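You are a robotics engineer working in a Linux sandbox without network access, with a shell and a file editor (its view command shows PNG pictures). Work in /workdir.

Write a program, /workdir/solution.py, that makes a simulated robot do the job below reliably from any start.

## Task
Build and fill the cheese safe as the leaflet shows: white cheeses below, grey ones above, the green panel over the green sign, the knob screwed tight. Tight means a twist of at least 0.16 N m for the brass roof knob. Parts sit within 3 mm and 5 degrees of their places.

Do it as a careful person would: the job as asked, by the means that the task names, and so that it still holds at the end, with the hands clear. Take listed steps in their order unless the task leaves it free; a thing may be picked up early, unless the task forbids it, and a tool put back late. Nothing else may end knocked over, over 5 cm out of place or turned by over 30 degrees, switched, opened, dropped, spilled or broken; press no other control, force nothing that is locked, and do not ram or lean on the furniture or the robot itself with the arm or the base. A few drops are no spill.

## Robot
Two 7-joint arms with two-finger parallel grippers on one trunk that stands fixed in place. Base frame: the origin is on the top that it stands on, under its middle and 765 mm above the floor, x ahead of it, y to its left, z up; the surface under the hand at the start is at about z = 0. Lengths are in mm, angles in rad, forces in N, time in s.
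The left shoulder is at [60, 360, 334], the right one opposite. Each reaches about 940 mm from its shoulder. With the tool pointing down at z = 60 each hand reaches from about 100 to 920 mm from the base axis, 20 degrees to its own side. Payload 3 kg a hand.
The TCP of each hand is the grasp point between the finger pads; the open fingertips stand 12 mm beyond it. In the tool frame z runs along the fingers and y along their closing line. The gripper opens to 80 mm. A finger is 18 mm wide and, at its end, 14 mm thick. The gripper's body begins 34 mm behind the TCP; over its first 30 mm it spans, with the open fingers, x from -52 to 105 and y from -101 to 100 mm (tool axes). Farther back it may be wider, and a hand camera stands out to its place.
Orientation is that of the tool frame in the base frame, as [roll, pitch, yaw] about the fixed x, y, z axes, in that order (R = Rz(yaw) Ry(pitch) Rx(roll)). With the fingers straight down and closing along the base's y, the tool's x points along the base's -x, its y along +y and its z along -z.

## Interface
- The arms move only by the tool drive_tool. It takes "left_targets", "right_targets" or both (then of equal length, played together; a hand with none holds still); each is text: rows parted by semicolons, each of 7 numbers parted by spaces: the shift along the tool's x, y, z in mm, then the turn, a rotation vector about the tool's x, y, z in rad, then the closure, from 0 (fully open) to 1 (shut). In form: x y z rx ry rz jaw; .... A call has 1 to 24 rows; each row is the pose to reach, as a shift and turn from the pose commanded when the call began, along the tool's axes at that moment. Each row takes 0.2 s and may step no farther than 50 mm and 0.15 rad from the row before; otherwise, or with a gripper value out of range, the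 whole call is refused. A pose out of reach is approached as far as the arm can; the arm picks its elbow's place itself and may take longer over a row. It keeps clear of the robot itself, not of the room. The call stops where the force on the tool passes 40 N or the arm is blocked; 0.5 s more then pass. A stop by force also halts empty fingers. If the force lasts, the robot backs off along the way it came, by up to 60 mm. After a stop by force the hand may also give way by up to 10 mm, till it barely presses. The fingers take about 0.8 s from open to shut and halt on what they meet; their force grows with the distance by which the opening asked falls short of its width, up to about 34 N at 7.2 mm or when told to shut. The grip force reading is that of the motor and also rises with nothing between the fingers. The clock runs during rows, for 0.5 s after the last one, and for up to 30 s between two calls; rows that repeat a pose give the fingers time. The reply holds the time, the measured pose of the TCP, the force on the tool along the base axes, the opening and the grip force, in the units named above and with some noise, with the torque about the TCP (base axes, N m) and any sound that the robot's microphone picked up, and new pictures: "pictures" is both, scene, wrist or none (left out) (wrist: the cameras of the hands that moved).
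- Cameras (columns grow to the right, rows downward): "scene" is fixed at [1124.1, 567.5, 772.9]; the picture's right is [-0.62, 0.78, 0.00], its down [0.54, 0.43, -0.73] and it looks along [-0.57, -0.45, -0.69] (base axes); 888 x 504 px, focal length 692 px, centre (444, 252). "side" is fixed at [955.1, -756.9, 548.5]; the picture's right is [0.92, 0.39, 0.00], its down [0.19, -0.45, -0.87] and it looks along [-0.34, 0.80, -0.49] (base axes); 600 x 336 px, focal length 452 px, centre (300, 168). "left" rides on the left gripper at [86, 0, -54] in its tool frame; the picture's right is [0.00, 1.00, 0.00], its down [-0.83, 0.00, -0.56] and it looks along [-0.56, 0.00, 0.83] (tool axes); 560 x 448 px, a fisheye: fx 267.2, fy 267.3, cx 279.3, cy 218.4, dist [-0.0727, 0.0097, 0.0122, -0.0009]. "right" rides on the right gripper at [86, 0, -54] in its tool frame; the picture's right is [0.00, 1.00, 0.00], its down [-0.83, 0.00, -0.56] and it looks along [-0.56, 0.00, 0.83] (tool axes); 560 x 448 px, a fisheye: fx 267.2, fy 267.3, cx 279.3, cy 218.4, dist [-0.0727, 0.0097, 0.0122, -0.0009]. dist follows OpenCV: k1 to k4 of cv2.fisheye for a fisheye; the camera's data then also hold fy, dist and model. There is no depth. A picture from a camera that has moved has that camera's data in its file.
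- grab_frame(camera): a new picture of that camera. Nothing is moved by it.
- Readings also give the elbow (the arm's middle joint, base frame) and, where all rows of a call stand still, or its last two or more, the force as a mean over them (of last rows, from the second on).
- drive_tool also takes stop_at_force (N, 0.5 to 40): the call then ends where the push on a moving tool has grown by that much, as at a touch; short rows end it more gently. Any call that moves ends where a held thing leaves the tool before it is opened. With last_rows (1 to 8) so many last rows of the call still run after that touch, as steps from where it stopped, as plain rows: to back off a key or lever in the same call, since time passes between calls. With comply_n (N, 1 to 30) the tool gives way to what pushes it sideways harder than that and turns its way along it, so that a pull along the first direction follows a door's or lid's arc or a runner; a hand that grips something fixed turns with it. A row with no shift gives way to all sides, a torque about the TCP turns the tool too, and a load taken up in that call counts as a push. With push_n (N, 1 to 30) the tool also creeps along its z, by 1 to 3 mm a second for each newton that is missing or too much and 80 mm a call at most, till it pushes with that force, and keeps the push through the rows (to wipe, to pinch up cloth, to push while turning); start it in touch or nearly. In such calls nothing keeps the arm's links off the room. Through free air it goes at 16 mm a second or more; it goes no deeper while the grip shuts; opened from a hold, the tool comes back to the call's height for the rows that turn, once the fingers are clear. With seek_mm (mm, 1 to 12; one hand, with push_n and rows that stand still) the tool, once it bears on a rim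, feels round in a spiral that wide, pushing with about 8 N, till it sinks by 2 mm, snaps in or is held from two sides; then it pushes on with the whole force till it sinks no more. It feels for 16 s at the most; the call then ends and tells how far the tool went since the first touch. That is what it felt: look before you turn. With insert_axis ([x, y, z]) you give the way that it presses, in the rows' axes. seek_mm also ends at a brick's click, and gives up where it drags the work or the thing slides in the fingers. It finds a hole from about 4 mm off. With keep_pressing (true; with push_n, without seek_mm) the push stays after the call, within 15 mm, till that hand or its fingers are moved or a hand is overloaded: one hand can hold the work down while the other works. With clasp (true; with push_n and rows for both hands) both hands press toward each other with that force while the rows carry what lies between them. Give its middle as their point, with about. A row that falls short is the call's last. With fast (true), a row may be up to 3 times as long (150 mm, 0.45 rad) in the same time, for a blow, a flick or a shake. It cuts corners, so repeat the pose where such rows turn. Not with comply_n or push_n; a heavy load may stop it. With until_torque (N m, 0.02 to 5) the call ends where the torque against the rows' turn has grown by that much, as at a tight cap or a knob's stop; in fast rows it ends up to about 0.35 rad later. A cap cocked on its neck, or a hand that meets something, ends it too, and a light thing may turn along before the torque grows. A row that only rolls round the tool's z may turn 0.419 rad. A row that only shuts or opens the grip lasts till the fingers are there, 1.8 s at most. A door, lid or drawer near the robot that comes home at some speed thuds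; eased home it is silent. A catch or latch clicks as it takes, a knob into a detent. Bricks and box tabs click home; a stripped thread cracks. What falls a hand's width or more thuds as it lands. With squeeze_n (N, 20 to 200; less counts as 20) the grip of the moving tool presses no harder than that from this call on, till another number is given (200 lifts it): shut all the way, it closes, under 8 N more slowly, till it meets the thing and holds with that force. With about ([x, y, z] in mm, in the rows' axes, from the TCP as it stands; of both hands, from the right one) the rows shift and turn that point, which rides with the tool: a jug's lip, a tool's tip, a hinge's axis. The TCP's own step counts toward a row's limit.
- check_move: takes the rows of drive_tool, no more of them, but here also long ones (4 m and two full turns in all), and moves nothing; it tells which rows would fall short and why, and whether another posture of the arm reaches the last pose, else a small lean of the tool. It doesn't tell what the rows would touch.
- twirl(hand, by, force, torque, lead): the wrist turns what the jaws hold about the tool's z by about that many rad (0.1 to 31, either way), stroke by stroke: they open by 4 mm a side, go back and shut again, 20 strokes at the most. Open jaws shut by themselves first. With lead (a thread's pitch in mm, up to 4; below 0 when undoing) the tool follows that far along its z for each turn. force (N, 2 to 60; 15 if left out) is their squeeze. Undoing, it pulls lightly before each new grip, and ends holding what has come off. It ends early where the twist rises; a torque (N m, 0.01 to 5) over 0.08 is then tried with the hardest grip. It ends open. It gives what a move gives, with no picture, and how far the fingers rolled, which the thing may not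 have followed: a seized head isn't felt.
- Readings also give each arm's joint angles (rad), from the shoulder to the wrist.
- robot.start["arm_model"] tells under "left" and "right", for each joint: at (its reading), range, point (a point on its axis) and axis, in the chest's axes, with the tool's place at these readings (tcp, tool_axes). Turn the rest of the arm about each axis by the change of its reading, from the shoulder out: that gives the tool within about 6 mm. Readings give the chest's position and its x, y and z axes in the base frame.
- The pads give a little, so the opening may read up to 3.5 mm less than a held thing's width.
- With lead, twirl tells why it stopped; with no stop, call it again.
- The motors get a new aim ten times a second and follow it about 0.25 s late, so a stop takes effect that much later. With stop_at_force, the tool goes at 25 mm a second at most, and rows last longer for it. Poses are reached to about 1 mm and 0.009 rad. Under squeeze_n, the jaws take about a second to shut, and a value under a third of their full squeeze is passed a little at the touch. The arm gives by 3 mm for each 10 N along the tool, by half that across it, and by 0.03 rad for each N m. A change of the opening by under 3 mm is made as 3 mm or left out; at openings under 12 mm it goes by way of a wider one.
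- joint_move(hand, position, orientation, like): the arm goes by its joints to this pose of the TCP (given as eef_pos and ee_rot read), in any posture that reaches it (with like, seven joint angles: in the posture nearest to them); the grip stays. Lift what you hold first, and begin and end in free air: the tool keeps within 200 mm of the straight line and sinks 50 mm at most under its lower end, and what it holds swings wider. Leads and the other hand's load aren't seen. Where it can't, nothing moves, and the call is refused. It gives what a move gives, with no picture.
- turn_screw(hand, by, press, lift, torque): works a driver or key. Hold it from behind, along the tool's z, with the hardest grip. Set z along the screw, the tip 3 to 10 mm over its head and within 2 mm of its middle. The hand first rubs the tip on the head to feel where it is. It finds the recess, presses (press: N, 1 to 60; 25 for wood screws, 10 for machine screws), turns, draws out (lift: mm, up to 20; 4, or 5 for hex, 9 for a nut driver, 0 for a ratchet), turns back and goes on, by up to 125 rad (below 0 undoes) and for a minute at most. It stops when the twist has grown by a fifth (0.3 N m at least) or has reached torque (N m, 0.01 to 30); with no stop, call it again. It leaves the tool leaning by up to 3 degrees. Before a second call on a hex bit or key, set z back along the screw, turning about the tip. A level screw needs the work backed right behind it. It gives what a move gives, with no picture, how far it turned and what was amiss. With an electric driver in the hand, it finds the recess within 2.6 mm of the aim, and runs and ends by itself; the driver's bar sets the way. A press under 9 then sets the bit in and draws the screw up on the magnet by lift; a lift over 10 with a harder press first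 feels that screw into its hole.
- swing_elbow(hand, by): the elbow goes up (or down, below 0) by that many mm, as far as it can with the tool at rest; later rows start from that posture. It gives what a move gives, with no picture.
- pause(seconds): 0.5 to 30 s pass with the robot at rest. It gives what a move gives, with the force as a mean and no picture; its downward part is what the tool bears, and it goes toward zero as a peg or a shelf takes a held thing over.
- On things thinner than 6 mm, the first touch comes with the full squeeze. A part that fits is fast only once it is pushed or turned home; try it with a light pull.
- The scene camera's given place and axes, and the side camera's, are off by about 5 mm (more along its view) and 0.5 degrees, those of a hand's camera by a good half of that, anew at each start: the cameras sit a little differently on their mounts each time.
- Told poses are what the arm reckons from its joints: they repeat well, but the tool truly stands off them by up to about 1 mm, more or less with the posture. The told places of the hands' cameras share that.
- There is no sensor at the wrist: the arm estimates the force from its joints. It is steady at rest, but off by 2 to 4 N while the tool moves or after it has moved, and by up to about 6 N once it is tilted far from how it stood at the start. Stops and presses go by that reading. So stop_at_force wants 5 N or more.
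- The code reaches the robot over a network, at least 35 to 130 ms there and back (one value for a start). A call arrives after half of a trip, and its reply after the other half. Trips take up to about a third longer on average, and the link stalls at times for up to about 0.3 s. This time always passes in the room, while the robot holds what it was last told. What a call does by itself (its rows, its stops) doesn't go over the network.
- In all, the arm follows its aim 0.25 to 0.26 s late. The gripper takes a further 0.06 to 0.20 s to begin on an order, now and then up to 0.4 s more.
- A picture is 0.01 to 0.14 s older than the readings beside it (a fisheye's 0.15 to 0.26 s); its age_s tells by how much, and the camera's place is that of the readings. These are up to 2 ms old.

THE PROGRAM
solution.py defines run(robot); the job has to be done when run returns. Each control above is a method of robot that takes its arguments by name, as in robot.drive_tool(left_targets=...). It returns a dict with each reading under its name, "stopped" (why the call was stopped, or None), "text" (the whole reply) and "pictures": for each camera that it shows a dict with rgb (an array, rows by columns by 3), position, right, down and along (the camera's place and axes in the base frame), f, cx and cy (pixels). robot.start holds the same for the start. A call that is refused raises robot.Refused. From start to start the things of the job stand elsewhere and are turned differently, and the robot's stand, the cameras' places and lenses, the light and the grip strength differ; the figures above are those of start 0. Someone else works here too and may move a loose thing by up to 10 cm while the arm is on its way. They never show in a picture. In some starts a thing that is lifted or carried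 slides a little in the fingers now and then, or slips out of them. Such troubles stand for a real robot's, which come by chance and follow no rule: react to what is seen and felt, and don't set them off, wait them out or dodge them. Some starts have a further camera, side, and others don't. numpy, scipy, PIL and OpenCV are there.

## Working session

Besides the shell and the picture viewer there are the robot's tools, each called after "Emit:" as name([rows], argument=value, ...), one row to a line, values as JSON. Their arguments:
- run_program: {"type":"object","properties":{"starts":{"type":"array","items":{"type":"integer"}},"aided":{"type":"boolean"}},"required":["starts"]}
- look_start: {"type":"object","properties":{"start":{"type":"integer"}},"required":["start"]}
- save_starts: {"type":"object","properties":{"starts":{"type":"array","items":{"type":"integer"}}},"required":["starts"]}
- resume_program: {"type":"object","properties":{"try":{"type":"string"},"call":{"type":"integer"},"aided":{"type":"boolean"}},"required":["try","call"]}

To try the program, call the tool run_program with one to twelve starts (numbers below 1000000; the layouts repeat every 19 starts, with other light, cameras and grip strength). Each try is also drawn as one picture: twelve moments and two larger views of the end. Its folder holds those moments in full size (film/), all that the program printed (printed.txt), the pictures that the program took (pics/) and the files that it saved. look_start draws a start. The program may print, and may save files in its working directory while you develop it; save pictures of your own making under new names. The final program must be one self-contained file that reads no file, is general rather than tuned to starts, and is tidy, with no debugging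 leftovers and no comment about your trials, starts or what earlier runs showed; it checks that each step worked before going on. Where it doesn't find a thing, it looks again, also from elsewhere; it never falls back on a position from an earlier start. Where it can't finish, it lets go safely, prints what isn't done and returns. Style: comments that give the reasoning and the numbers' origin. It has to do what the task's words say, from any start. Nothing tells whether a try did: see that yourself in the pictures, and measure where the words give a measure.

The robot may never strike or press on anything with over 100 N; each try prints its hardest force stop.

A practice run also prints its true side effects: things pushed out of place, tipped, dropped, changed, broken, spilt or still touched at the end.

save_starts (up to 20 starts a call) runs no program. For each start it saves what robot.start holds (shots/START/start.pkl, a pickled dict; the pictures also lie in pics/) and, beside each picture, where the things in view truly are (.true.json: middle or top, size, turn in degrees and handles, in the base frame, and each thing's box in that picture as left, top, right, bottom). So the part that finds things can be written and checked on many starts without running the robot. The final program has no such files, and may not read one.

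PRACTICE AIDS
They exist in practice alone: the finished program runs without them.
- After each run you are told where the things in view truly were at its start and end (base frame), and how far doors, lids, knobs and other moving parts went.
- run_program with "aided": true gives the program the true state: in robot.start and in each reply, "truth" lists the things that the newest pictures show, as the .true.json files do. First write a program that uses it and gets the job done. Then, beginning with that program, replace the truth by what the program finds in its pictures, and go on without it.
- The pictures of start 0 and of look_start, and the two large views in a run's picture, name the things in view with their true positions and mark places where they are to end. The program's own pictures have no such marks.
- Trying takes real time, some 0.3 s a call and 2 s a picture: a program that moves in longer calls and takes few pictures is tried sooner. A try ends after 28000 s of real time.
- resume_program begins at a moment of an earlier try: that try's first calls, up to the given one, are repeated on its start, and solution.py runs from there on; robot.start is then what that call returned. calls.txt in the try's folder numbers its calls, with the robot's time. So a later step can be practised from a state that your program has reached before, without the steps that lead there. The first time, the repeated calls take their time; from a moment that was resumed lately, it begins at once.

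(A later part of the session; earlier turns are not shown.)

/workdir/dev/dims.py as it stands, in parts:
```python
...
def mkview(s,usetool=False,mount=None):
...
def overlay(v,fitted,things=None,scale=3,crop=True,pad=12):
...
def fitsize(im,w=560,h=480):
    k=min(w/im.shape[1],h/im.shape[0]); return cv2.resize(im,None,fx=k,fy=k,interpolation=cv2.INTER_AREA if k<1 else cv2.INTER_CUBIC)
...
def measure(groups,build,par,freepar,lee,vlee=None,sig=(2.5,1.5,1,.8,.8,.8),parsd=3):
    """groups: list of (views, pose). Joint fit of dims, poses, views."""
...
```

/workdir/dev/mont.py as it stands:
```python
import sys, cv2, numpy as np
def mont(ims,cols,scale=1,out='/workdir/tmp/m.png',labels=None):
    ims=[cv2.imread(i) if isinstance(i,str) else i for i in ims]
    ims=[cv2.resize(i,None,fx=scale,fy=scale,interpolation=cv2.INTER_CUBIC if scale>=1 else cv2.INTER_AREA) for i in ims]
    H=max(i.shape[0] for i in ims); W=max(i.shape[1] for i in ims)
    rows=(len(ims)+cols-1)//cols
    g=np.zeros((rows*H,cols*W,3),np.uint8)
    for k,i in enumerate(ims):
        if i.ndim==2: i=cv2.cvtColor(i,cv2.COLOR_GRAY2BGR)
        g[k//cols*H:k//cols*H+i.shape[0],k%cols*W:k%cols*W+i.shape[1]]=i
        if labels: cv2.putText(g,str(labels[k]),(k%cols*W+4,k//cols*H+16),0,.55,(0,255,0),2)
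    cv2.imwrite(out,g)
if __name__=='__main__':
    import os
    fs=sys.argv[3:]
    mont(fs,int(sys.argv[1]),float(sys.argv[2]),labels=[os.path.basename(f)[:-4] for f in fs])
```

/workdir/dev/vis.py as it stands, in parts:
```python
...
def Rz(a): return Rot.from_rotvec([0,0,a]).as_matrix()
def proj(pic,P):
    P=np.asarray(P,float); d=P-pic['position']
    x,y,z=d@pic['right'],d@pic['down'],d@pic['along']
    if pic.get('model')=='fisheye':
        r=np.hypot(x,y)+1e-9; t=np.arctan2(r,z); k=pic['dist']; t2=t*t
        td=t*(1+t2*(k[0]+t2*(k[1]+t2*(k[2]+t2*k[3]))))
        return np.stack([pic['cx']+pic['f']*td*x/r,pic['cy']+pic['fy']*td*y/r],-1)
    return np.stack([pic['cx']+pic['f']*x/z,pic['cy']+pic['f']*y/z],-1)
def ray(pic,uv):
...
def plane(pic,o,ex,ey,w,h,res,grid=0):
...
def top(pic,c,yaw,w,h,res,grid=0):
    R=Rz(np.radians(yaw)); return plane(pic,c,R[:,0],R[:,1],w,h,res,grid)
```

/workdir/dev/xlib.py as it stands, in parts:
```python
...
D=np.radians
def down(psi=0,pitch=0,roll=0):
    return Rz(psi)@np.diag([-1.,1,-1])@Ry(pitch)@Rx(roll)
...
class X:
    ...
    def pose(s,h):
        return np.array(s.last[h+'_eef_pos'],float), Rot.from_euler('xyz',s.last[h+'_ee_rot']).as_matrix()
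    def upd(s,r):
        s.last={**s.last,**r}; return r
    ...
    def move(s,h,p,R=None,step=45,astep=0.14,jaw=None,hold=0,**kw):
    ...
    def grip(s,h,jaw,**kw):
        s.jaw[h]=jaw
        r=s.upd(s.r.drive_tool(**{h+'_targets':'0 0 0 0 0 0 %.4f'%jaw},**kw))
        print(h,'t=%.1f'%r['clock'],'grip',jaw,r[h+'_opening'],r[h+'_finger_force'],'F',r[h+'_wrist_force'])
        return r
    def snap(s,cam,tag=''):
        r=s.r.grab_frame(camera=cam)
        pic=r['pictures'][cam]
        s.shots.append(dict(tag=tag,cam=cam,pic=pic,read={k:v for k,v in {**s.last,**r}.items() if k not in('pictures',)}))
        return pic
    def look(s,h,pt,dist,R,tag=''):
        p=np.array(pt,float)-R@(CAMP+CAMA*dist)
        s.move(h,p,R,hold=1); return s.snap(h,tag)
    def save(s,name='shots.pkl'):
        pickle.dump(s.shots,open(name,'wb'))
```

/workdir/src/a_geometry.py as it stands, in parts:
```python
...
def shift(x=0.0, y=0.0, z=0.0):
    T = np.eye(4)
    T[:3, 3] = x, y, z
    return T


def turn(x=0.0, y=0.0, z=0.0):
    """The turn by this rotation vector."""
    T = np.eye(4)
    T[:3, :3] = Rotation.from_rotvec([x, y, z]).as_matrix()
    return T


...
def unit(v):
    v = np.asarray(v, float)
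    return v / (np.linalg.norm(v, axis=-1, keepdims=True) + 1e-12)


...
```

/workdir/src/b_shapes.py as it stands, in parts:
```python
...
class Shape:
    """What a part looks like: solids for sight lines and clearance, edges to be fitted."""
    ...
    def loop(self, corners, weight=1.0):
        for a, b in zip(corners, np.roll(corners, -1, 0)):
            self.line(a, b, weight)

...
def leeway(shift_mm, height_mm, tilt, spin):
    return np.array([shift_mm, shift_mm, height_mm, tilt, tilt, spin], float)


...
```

View /workdir/tmp/m.png

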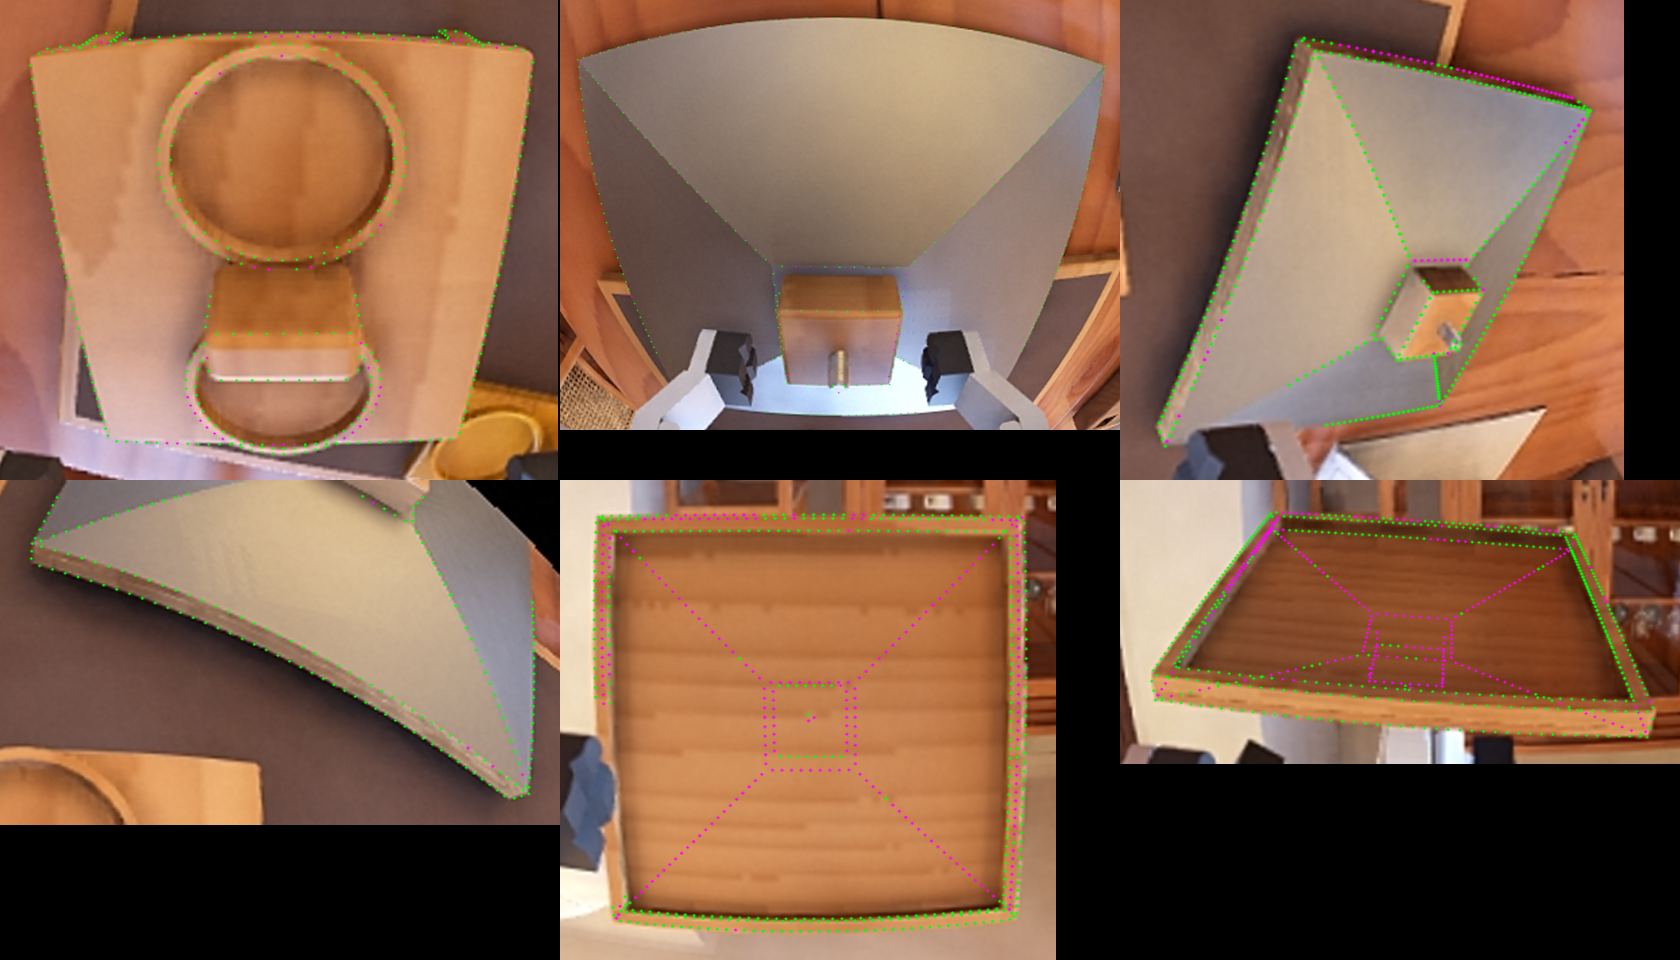

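```bash
cd /workdir; cat > tmp/t.py <<'E'
exec(open('/workdir/dev/dims.py').read())
S2,S3,S4=[pickle.load(open(f'/workdir/runs/00{k}_start0/shots.pkl','rb')) for k in (2,3,4)]
M={'right':shift(-.7,-1.2,1.2)@turn(*rad([-.14,.16,.05])),'left':np.eye(4)}
mv=lambda s:mkview(s,1,M)
ims=[]
R=Rz(rad(-1.2))
ims.append(top(S2[18]['pic'],[565,350,8],-1.2,420,320,.55,20))
ims.append(top(S2[19]['pic'],[565,350,8],-1.2,420,320,.55,20))
ims.append(plane(S2[20]['pic'],[604,410,55],R[:,1],UP,170,130,.22,10))
ims.append(plane(S2[18]['pic'],[605,317+5,50],R[:,0],UP,170,130,.22,10))
mont(ims,2)
E
python3 tmp/t.py
```

```text
(no output)
```

View /workdir/tmp/m.png

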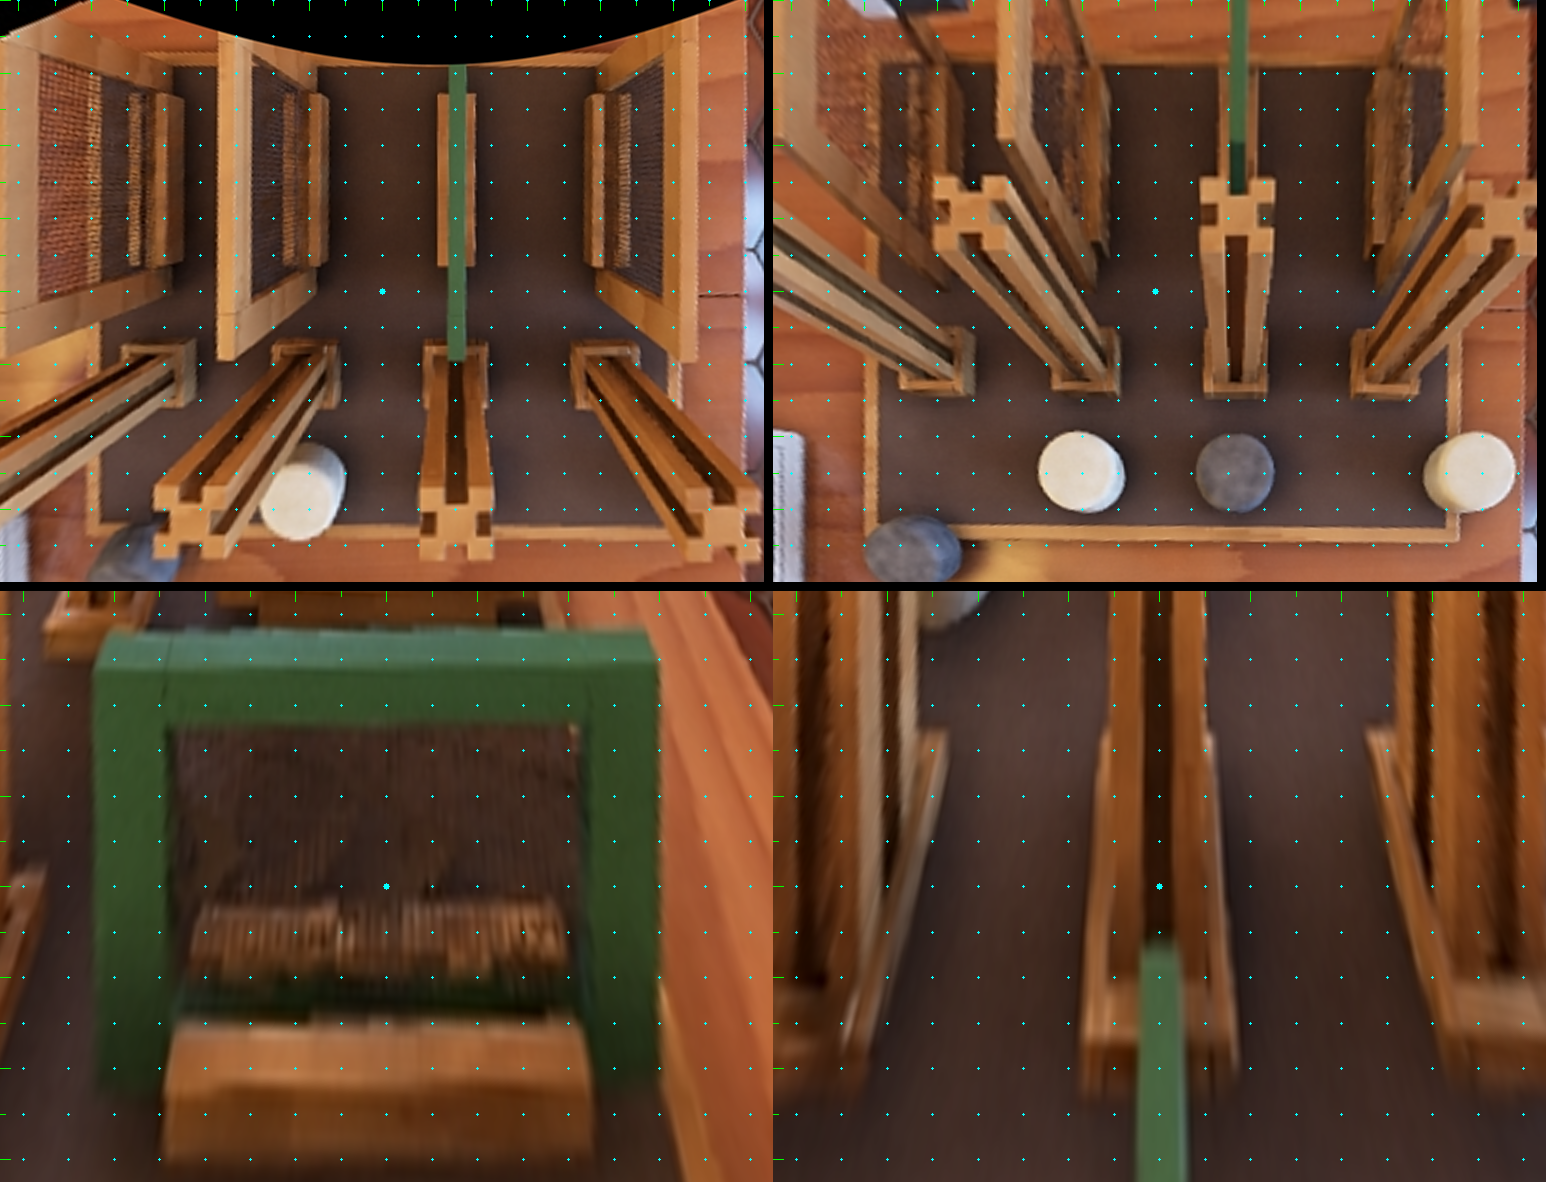

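```bash
cd /workdir; cat > dev/e4.py <<'E'
def run(robot):
    x=X(robot); h='left'
    x.move('right',[500,-300,300],down(0))
    for psi in (-9,-99,81):
        x.look(h,[538,58,28],230,down(D(psi)),'base')
    x.move(h,[540,100,160],down(0),hold=2)
    rng=np.random.default_rng(0)
    p0,R0=x.pose(h); aim=np.zeros(3)
    def go(pts):
        nonlocal aim
        txt='; '.join('%.3f %.3f %.3f 0 0 0 0'%tuple(R0.T@(np.array(p)-aim)) for p in pts)
        x.upd(robot.drive_tool(left_targets=txt)); aim=np.array(pts[-1],float)
        p1,R1=x.pose(h); return np.r_[p1-p0-aim,np.degrees(Rot.from_matrix(R1@R0.T).as_rotvec())]
    pats={'direct':lambda t:[t],
      'diag3':lambda t:[t+[3,3,3],t+[3,3,3],t],
      'diag6slow':lambda t:[t+np.array([6,6,6.])*k for k in (1,1,.6,.3,.15,0)],
      'up15':lambda t:[t+[0,0,15],t+[0,0,15],t+[0,0,7],t],
      'spiral':lambda t:[t+4*.72**k*np.array([np.cos(2.1*k),np.sin(2.1*k),0.5*(-1)**k]) for k in range(8)]+[t]}
    for nm,f in pats.items():
        E=np.array([go(f(np.r_[rng.uniform(-1,1,2),0])) for k in range(8)])
        print('PAT',nm,'mean',E.mean(0),'sd',E.std(0))
    # cheese
    x.move(h,[433,206,200],down(0))
    x.move(h,[524,248,200],down(D(89)),jaw=.25)
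    x.move(h,[524,248-30,130],down(D(89),D(-15)),hold=1); x.snap(h,'cheesepre')
    x.move(h,[524,248,24],down(D(89),D(-15)),stop_at_force=8); x.snap(h,'cheesepre')
    x.grip(h,1,squeeze_n=20)
    x.move(h,[524,248-30,130],down(D(89),D(-15)),hold=1); x.snap(h,'cheeseheld')
    x.move(h,[524,248,22],down(D(89),D(-15)),stop_at_force=6)
    x.grip(h,.25,squeeze_n=200)
    x.move(h,[524,248-30,130],down(D(89),D(-15)))
    x.move(h,[524,248-30,200],down(D(89),0))
    # post
    x.move(h,[605,306,200],down(D(-1)),jaw=.45)
    x.move(h,[605,306,160],down(D(-1)),hold=1); x.snap(h,'postpre')
    x.move(h,[605,306,116],down(D(-1)),step=15,hold=1); x.snap(h,'postpre')
    x.grip(h,1); x.snap(h,'postgrip')
    x.move(h,[605,306,250],down(D(-1)),step=20,hold=1); x.snap(h,'postheld')
    B=np.array([537.7,57.4,28]); s=B+Rz(D(80.9))@[70,-70,0]
    x.move(h,s+[0,0,220],down(D(-9.1)))
    x.move(h,s+[0,0,108+15],down(D(-9.1)),hold=1); x.snap(h,'postover')
    x.move(h,s+[0,0,108+2],down(D(-9.1)),step=5,hold=1); x.snap(h,'postover')
    x.look('right',s+[0,0,40],290,down(D(70),D(-25)),'obs')
    x.move(h,s+[0,0,108-22],down(D(-9.1)),step=3,stop_at_force=6); x.snap(h,'postin'); x.snap('right','obs')
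    x.move(h,x.pose(h)[0],down(D(-9.1)),hold=7,push_n=10,seek_mm=3); print(x.last['text'][:300]); x.snap(h,'postin')
    x.grip(h,.45)
    x.move(h,s+[0,0,170],down(D(-9.1)),hold=1); x.snap(h,'postdone')
    x.move('right',[500,-300,300],down(0))
    # panel
    x.move(h,[607,410,230],down(D(-91)),jaw=.6)
    x.move(h,[607,410,150],down(D(-91)),hold=1); x.snap(h,'panelpre')
    x.move(h,[607,410,100],down(D(-91)),step=15,hold=1); x.snap(h,'panelpre')
    x.grip(h,1)
    x.move(h,[607,410,260],down(D(-91)),step=20,hold=1); x.snap(h,'panelheld')
    s=B+Rz(D(80.9))@[0,-70,0]
    x.move(h,s+[0,0,220],down(D(-99.1)),hold=1)
    x.move(h,s+[0,0,94+92+5],down(D(-99.1)),hold=1);x.snap(h,'panelover')
    x.move(h,s+[0,0,220],down(D(80.9)),hold=1)
    x.move(h,s+[0,0,94+92+5],down(D(80.9)),hold=1);x.snap(h,'panelover')
    x.move('right',[583.8,-163.3,100],down(0),jaw=.3,hold=1); x.snap('right','knobpre')
    x.move('right',[583.8,-163.3,30],down(0),step=15,hold=1); x.snap('right','knobpre')
    x.grip('right',1)
    x.move('right',[583.8,-163.3,130],down(0),hold=1); x.snap('right','knobheld')
    x.move(h,[600,200,300],down(D(-90),0))
    x.move('right',[600,-40,330],down(D(0),0,D(-30)),hold=1)
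    x.move(h,[600,130,300],down(D(-90),D(-50)),hold=1); x.snap(h,'knobunder'); x.snap('right','panel')
    x.save()
E
cat dev/xlib.py dev/e4.py > solution.py
```

```text
(no output)
```

Emit:
run_program(starts=[0])

```text
start 0: the program did not end by itself; ended at 35434 s after 45888 calls; force stops 0; side effects: none; picture: runs/005_start0/film.png
truly, at the start (base frame, mm): cheese safe base middle [538.0, 58.0, 14.0], turned 81.0 degrees; goat cheese dish middle [674.0, -198.0, 26.0], turned 89.0 degrees; cheese safe shelf middle [590.0, -337.0, 48.0], turned 15.0 degrees; white goat cheese middle [727.0, 245.0, 19.0], turned -154.0 degrees; white goat cheese middle [524.0, 248.0, 19.0], turned 89.0 degrees; ash goat cheese middle [604.0, 246.0, 19.0], turned 89.0 degrees; ash goat cheese middle [433.0, 206.0, 17.0], turned -44.0 degrees; grooved corner post middle [685.0, 304.0, 66.0], turned 89.0 degrees; grooved corner post middle [605.0, 306.0, 66.0], turned 89.0 degrees; grooved corner post middle [525.0, 308.0, 66.0], turned 89.0 degrees; grooved corner post middle [445.0, 310.0, 66.0], turned 89.0 degrees; plain gauze panel middle [447.0, 413.0, 55.0], turned 89.0 degrees; plain gauze panel middle [527.0, 412.0, 55.0], turned 89.0 degrees; plain gauze panel middle [687.0, 408.0, 55.0], turned 89.0 degrees; green gauze panel middle [607.0, 410.0, 55.0], turned 89.0 degrees; cheese safe roof middle [380.0, -273.0, 35.0], turned -4.0 degrees
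truly, at the end (base frame, mm): cheese safe base middle [538.0, 58.0, 14.0], turned 81.0 degrees; goat cheese dish middle [674.0, -198.0, 26.0], turned 89.0 degrees; cheese safe shelf middle [590.0, -337.0, 48.0], turned 15.0 degrees; white goat cheese middle [727.0, 245.0, 19.0], turned -154.0 degrees; white goat cheese middle [525.0, 248.0, 19.0], turned 89.0 degrees; ash goat cheese middle [604.0, 246.0, 19.0], turned 89.0 degrees; ash goat cheese middle [433.0, 206.0, 17.0], turned -44.0 degrees; grooved corner post middle [685.0, 304.0, 66.0], turned 89.0 degrees; grooved corner post middle [605.0, 306.0, 66.0], turned 89.0 degrees; grooved corner post middle [525.0, 308.0, 66.0], turned 89.0 degrees; grooved corner post middle [445.0, 310.0, 66.0], turned 89.0 degrees; plain gauze panel middle [447.0, 413.0, 55.0], turned 89.0 degrees; plain gauze panel middle [527.0, 412.0, 55.0], turned 89.0 degrees; plain gauze panel middle [687.0, 408.0, 55.0], turned 89.0 degrees; green gauze panel middle [607.0, 410.0, 55.0], turned 89.0 degrees; cheese safe roof middle [380.0, -273.0, 35.0], turned -4.0 degrees
right t=1.6 err [-0.7 -0.3  0. ] [ 0.21 -0.17  0.03] F [0.5, 0.3, 2.3] open 80.1 0.1
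left t=3.9 err [-0.45 -0.12  0.67] [-0.09  0.01  0.2 ] F [2.0, -0.7, -1.4] open 80.1 0.2
left t=7.2 err [ 0.98  0.05 -0.03] [ 0.24  0.05 -0.5 ] F [-1.5, -1.7, -5.0] open 80.1 0.0
left t=12.6 err [0.82 0.25 0.47] [ 0.1  -0.11  0.22] F [-0.9, -1.2, -2.3] open 80.1 0.0
left t=13.8 err [ -7.9 -75.2   3.2] [-0.29  0.02 71.88] F [0.7, -1.5, -1.5] open 80.1 0.1
PAT direct mean [-0.14 -0.33  0.23  0.1  -0.03  0.  ] sd [0.14 0.4  0.08 0.04 0.01 0.  ]
PAT diag3 mean [-0.3  -0.01  0.38  0.12 -0.01  0.19] sd [0.28 0.33 0.28 0.05 0.06 0.17]
PAT diag6slow mean [ 0.02  0.05  0.4   0.09 -0.02  0.25] sd [0.15 0.22 0.37 0.07 0.07 0.18]
PAT up15 mean [-0.12 -0.18  0.3  -0.1   0.03  0.11] sd [0.26 0.27 0.29 0.02 0.01 0.  ]
PAT spiral mean [-0.06 -0.18  0.26 -0.11  0.04  0.11] sd [0.26 0.19 0.26 0.   0.   0.  ]
left t=74.3 err [  99.  -180.5  -36.5] [-0.43  0.22 71.48] F [0.9, -0.6, -2.6] open 80.1 0.1
left t=76.4 err [-1.1  0.4  1.3] [ 0.11 -0.32  0.3 ] F [2.1, -1.7, -1.4] open 59.9 0.0
left t=77.6 err [-0.1 -0.1  0.2] [ 0.47  0.19 -0.33] F [1.2, 0.3, -1.3] open 59.9 0.0
left t=82.6 err [-0.6 -0.8 -0.6] [ 0.13 -0.02  0.18] F [1.9, -0.9, -2.6] open 59.9 0.1
left t=84.3 grip 1 38.9 17.9 F [1.5, -0.9, -2.4]
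left t=85.7 err [-0.4 -0.2  0.1] [ 0.01 -0.02  0.12] F [0.8, -1.1, -3.5] open 38.9 18.3
STOPPED stopped in row 3 (left hand): the force on the tool changed by as much as was asked; the commanded pose now lies on the row's line, as far along as the tool got
left t=91.1 err [ 0.8 -0.3  1.4] [ 0.01 -0.02  0.12] F [1.2, -3.0, -1.2] open 38.9 17.8
left t=92.2 grip 0.25 59.9 0.0 F [1.3, -3.0, -1.5]
left t=93.5 err [-0.4 -0.3  0.7] [-0.11 -0.2  -0.38] F [2.1, -1.2, -3.3] open 59.9 0.1
left t=94.5 err [-0.7  0.7  0.2] [-0.12 -0.2   0.42] F [4.2, -0.5, -2.0] open 59.9 0.0
left t=95.8 err [-77.3 -83.6   0. ] [-0.04 -0.29 85.66] F [2.4, -2.1, -1.1] open 43.7 0.2
left t=96.5 err [-78.1 -84.2  40.1] [-0.04 -0.29 85.66] F [2.5, -2.3, -1.1] open 43.7 0.0
left t=97.4 err [-78.2 -85.   83.2] [-0.04 -0.29 85.66] F [2.3, -2.5, -0.1] open 43.7 0.0
left t=98.6 grip 1 0.0 16.7 F [2.3, -2.5, -0.3]
left t=99.5 err [-78.6 -85.3 -50.8] [ 0.55 -0.27 85.2 ] F [1.8, -3.1, 0.0] open 0.0 17.5
left t=100.3 err [-91.39 103.65 -47.9 ] [ 0.54 -0.32 93.42] F [1.4, -2.8, -0.5] open 0.0 17.0
left t=101.1 err [-91.89 102.35  49.1 ] [ 0.36 -0.85 92.9 ] F [1.0, -3.0, -1.3] open 0.0 17.2
```

```bash
cd /workdir; ls runs/005_start0 | head; ls runs/005_start0/pics | wc -l; du -sh runs/005_start0; cd runs/005_start0/pics; ls | head -60 | tr '\n' ' '; df -h /workdir | tail -1
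```

```text
calls.txt
film
film.png
pics
printed.txt
solution.py
30
13M	runs/005_start0
000_left.json 000_left.png 000_right.json 000_right.png 000_scene.json 000_scene.png 000_side.json 000_side.png 003_left.json 003_left.png 006_left.json 006_left.png 009_left.json 009_left.png 065_left.json 065_left.png 068_left.json 068_left.png 071_left.json 071_left.png 080_left.json 080_left.png 082_left.json 082_left.png 084_left.json 084_left.png 086_left.json 086_left.png 089_left.json 089_left.png /dev/vda        252G  1.6G   80G   2% /
```

```bash
cd /workdir; echo "def run(robot): pass" > solution.py
cat > tmp/t.py <<'E'
import sys; sys.path.insert(0,'/workdir/dev')
from vis import *
import os
ims=[];lab=[]
for i in range(19):
    if not os.path.exists(f'/workdir/shots/{i}/start.pkl'): continue
    s=pickle.load(open(f'/workdir/shots/{i}/start.pkl','rb'))
    ims.append(s['pictures']['left']['rgb'][0:300,0:460,::-1].copy()); lab.append(i)
mont(ims,5,.78,labels=lab)
E
python3 tmp/t.py
```

```text
(no output)
```

View /workdir/tmp/m.png

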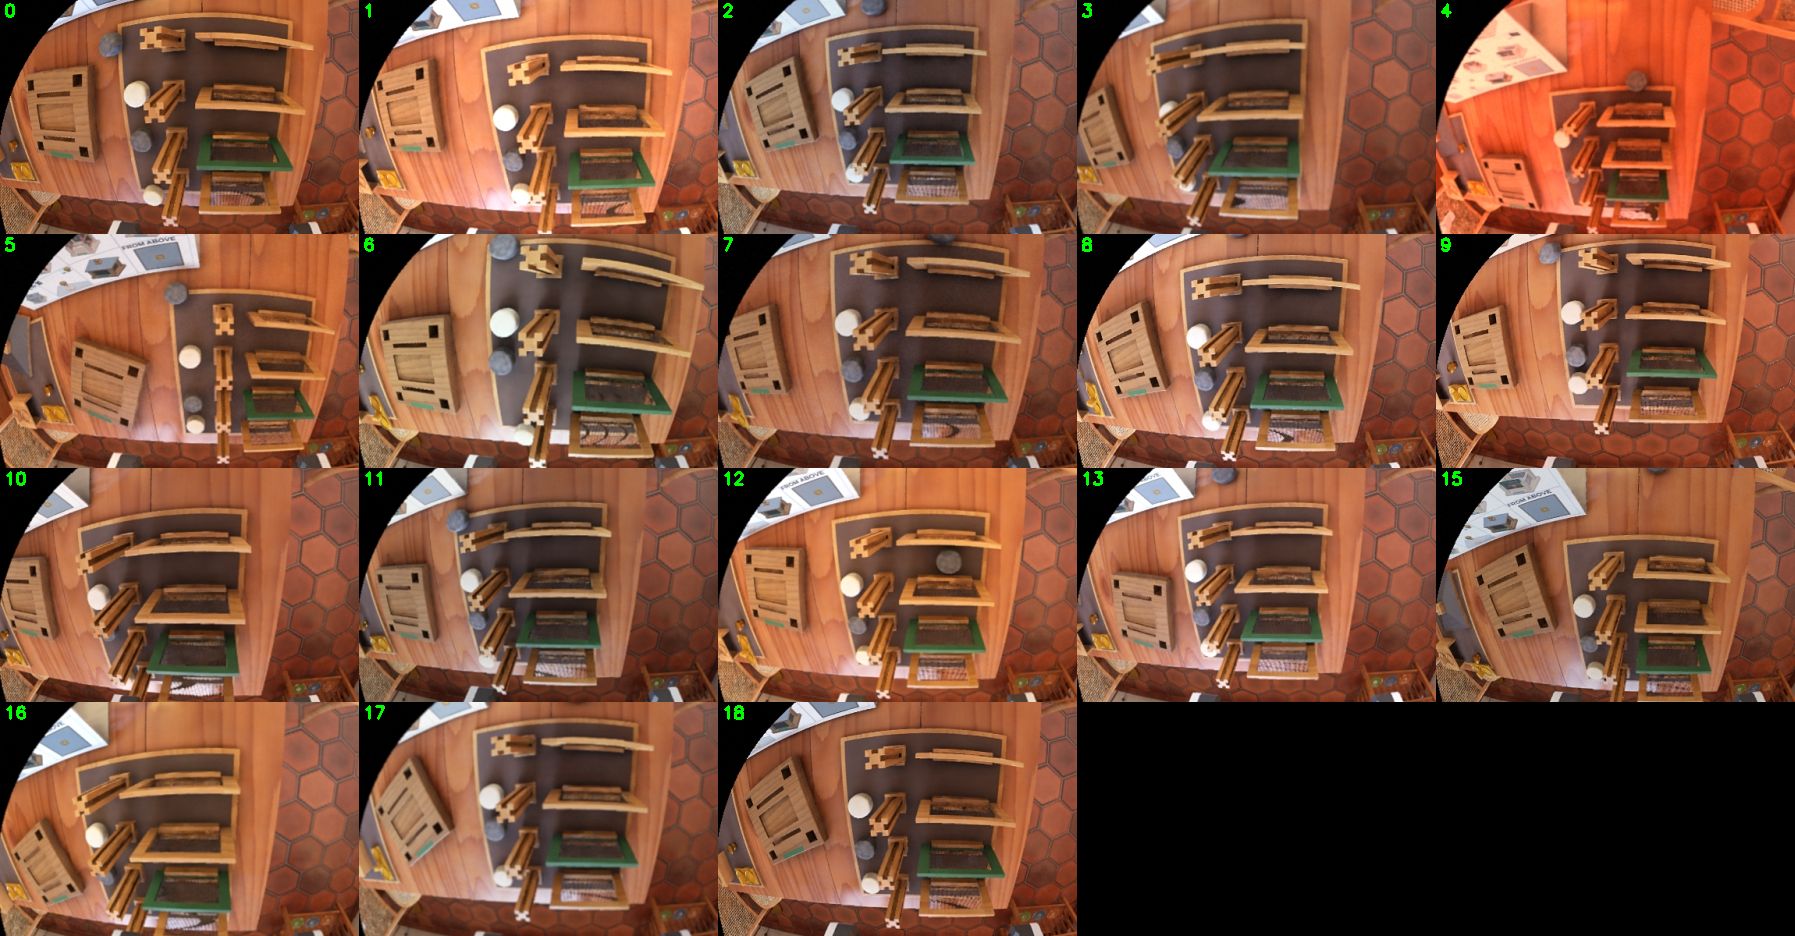

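```bash
cd /workdir; ls src dev runs; cat solution.py; python3 - <<'E'
import sys; sys.path.insert(0,'/workdir/dev')
from vis import *
import os,json
for i in range(19):
    if not os.path.exists(f'/workdir/shots/{i}/start.pkl'): continue
    s=pickle.load(open(f'/workdir/shots/{i}/start.pkl','rb'))
    if i in (0,4,7,13):
        for h in ('left','right'):
            p=s['pictures'][h]; im=cv2.blur(p['rgb'].astype(np.float32),(3,3))
            o=[]
            for t in json.load(open(f'/workdir/shots/{i}/pics/000_{h}.true.json'))['things']:
                if 'goat cheese' in t['name'] and 'dish' not in t['name']:
                    uv=proj(p,np.array(t['centre'])+[0,0,11]).round().astype(int)
                    if 0<=uv[1]<448 and 0<=uv[0]<560: o.append((t['name'][:3],im[uv[1],uv[0]].astype(int).tolist()))
            print(i,h,'median',np.median(im[20:270,100:460].reshape(-1,3),0),'body',im[425,280].astype(int),o)
E
```

```text
dev:
dims.py
e1.py
e2.py
e3.py
e4.py
mont.py
vis.py
xlib.py

runs:
002_start0
003_start0
004_start0
005_start0

src:
a_geometry.py
b_shapes.py
c_sight.py
def run(robot): pass
0 left median [126.89  75.11  48.67] body [225 204 181] [('whi', [233, 218, 203]), ('whi', [239, 223, 202]), ('ash', [128, 115, 114]), ('ash', [126, 113, 112])]
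0 right median [177.22 107.33  76.22] body [254 243 230] [('whi', [254, 243, 232]), ('whi', [254, 238, 220]), ('ash', [137, 121, 125]), ('ash', [144, 129, 131])]
4 left median [202.22  74.22  38.89] body [254 188 146] [('whi', [102, 41, 22]), ('whi', [254, 205, 158]), ('ash', [219, 128, 101]), ('ash', [146, 76, 54])]
4 right median [137.67  86.11  69.67] body [180 165 168] [('whi', [135, 104, 88]), ('whi', [194, 184, 182]), ('ash', [97, 92, 102]), ('ash', [0, 0, 0])]
7 left median [122.22  76.33  54.89] body [206 192 185] [('whi', [225, 217, 212]), ('whi', [222, 214, 207]), ('ash', [128, 121, 130])]
7 right median [143.44  92.67  74.44] body [211 195 190] [('whi', [220, 210, 205]), ('whi', [220, 210, 202]), ('ash', [117, 110, 122]), ('ash', [89, 74, 69])]
13 left median [146.78  91.22  69.11] body [230 216 214] [('whi', [245, 215, 193]), ('whi', [254, 248, 246]), ('ash', [143, 138, 155]), ('ash', [121, 114, 124])]
13 right median [152.78 100.33  79.89] body [225 212 207] [('whi', [225, 214, 210]), ('whi', [229, 218, 214]), ('ash', [128, 121, 136])]
```

```bash
cd /workdir; cat > tmp/t.py <<'E'
exec(open('/workdir/dev/dims.py').read())
S2,S3,S4=[pickle.load(open(f'/workdir/runs/00{k}_start0/shots.pkl','rb')) for k in (2,3,4)]
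M={'right':shift(-.7,-1.2,1.2)@turn(*rad([-.14,.16,.05])),'left':np.eye(4)}
mv=lambda s:mkview(s,1,M)
vl=leeway(.1,.1,.0005,.0005)
ims=[]
# knob crops
for s in (S3[0],S3[1],S3[2],S3[3],S4[9],S4[10],S2[5],S3[4]):
    v=mv(s); c=np.array([583.8,-163.3,22.]); d=unit(c-v.eye); ex=unit(np.cross(d,UP)); ey=np.cross(ex,d)
    im=plane(s['pic'],c,ex,ey,56,56,.14,10); cv2.putText(im,'el %.0f'%np.degrees(np.arcsin(-d[2])),(10,390),0,.6,(0,255,0),2); ims.append(im)
mont(ims,4,1,'/workdir/tmp/m1.png')
def tri(obs):
    A=np.zeros((3,3)); b=np.zeros(3)
    for pic,uv in obs:
        d=ray(pic,np.array(uv,float)); Mx=np.eye(3)-np.outer(d,d); A+=Mx; b+=Mx@pic['position']
    return np.linalg.solve(A,b)
s0=pickle.load(open('/workdir/shots/0/start.pkl','rb'))['pictures']; r=S2[0]['pic']
print('TL',tri([(s0['scene'],(452,5.5)),(s0['side'],(59,58))]))
print('BL',tri([(s0['scene'],(402,167)),(s0['side'],(145,226)),(r,(372,159))]))
print('TR',tri([(r,(50,330)),(s0['side'],(168,32))]))
d=ray(r,np.array([121,164.])); print('BR',r['position']-d*r['position'][2]/d[2])
def leaf(p):
    s=Shape('l',[],8,0); a=p['lean']/100; top=np.array([-np.sin(a),0,np.cos(a)])*p['len']; w=np.array([0,p['w']/2,0]); z=np.array([0,0,2.])
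    s.loop(np.array([z-w,z+w,z+top+w,z+top-w])); return s
V=[mv(s) for s in (S2[0],S2[1],S2[2],S3[8],S3[13],S4[4],S4[7])]
p,th=measure([(V,shift(380,-3,0)@turn(0,0,rad(-1)))],leaf,dict(lean=55,len=285,w=350),['lean','len','w'],leeway(20,.1,.001,.05),vl,sig=(12,9,7,5,4,3,2,1.5,1),parsd=30)
mont([fitsize(overlay(V[i],th)) for i in (0,4,6)],3)
E
python3 tmp/t.py
```

```text
TL [ 206.4  -139.85  285.41]
BL [ 346.63 -161.    -26.25]
TR [273.67 137.39 315.19]
BR [362.82 282.18   0.  ]
lean 52.63(0.19), len 277.43(0.23), w 313.90(0.42)
   [358.31  10.6    0.09] yaw -0.69 tilt 0.04 support 0.79 532
```

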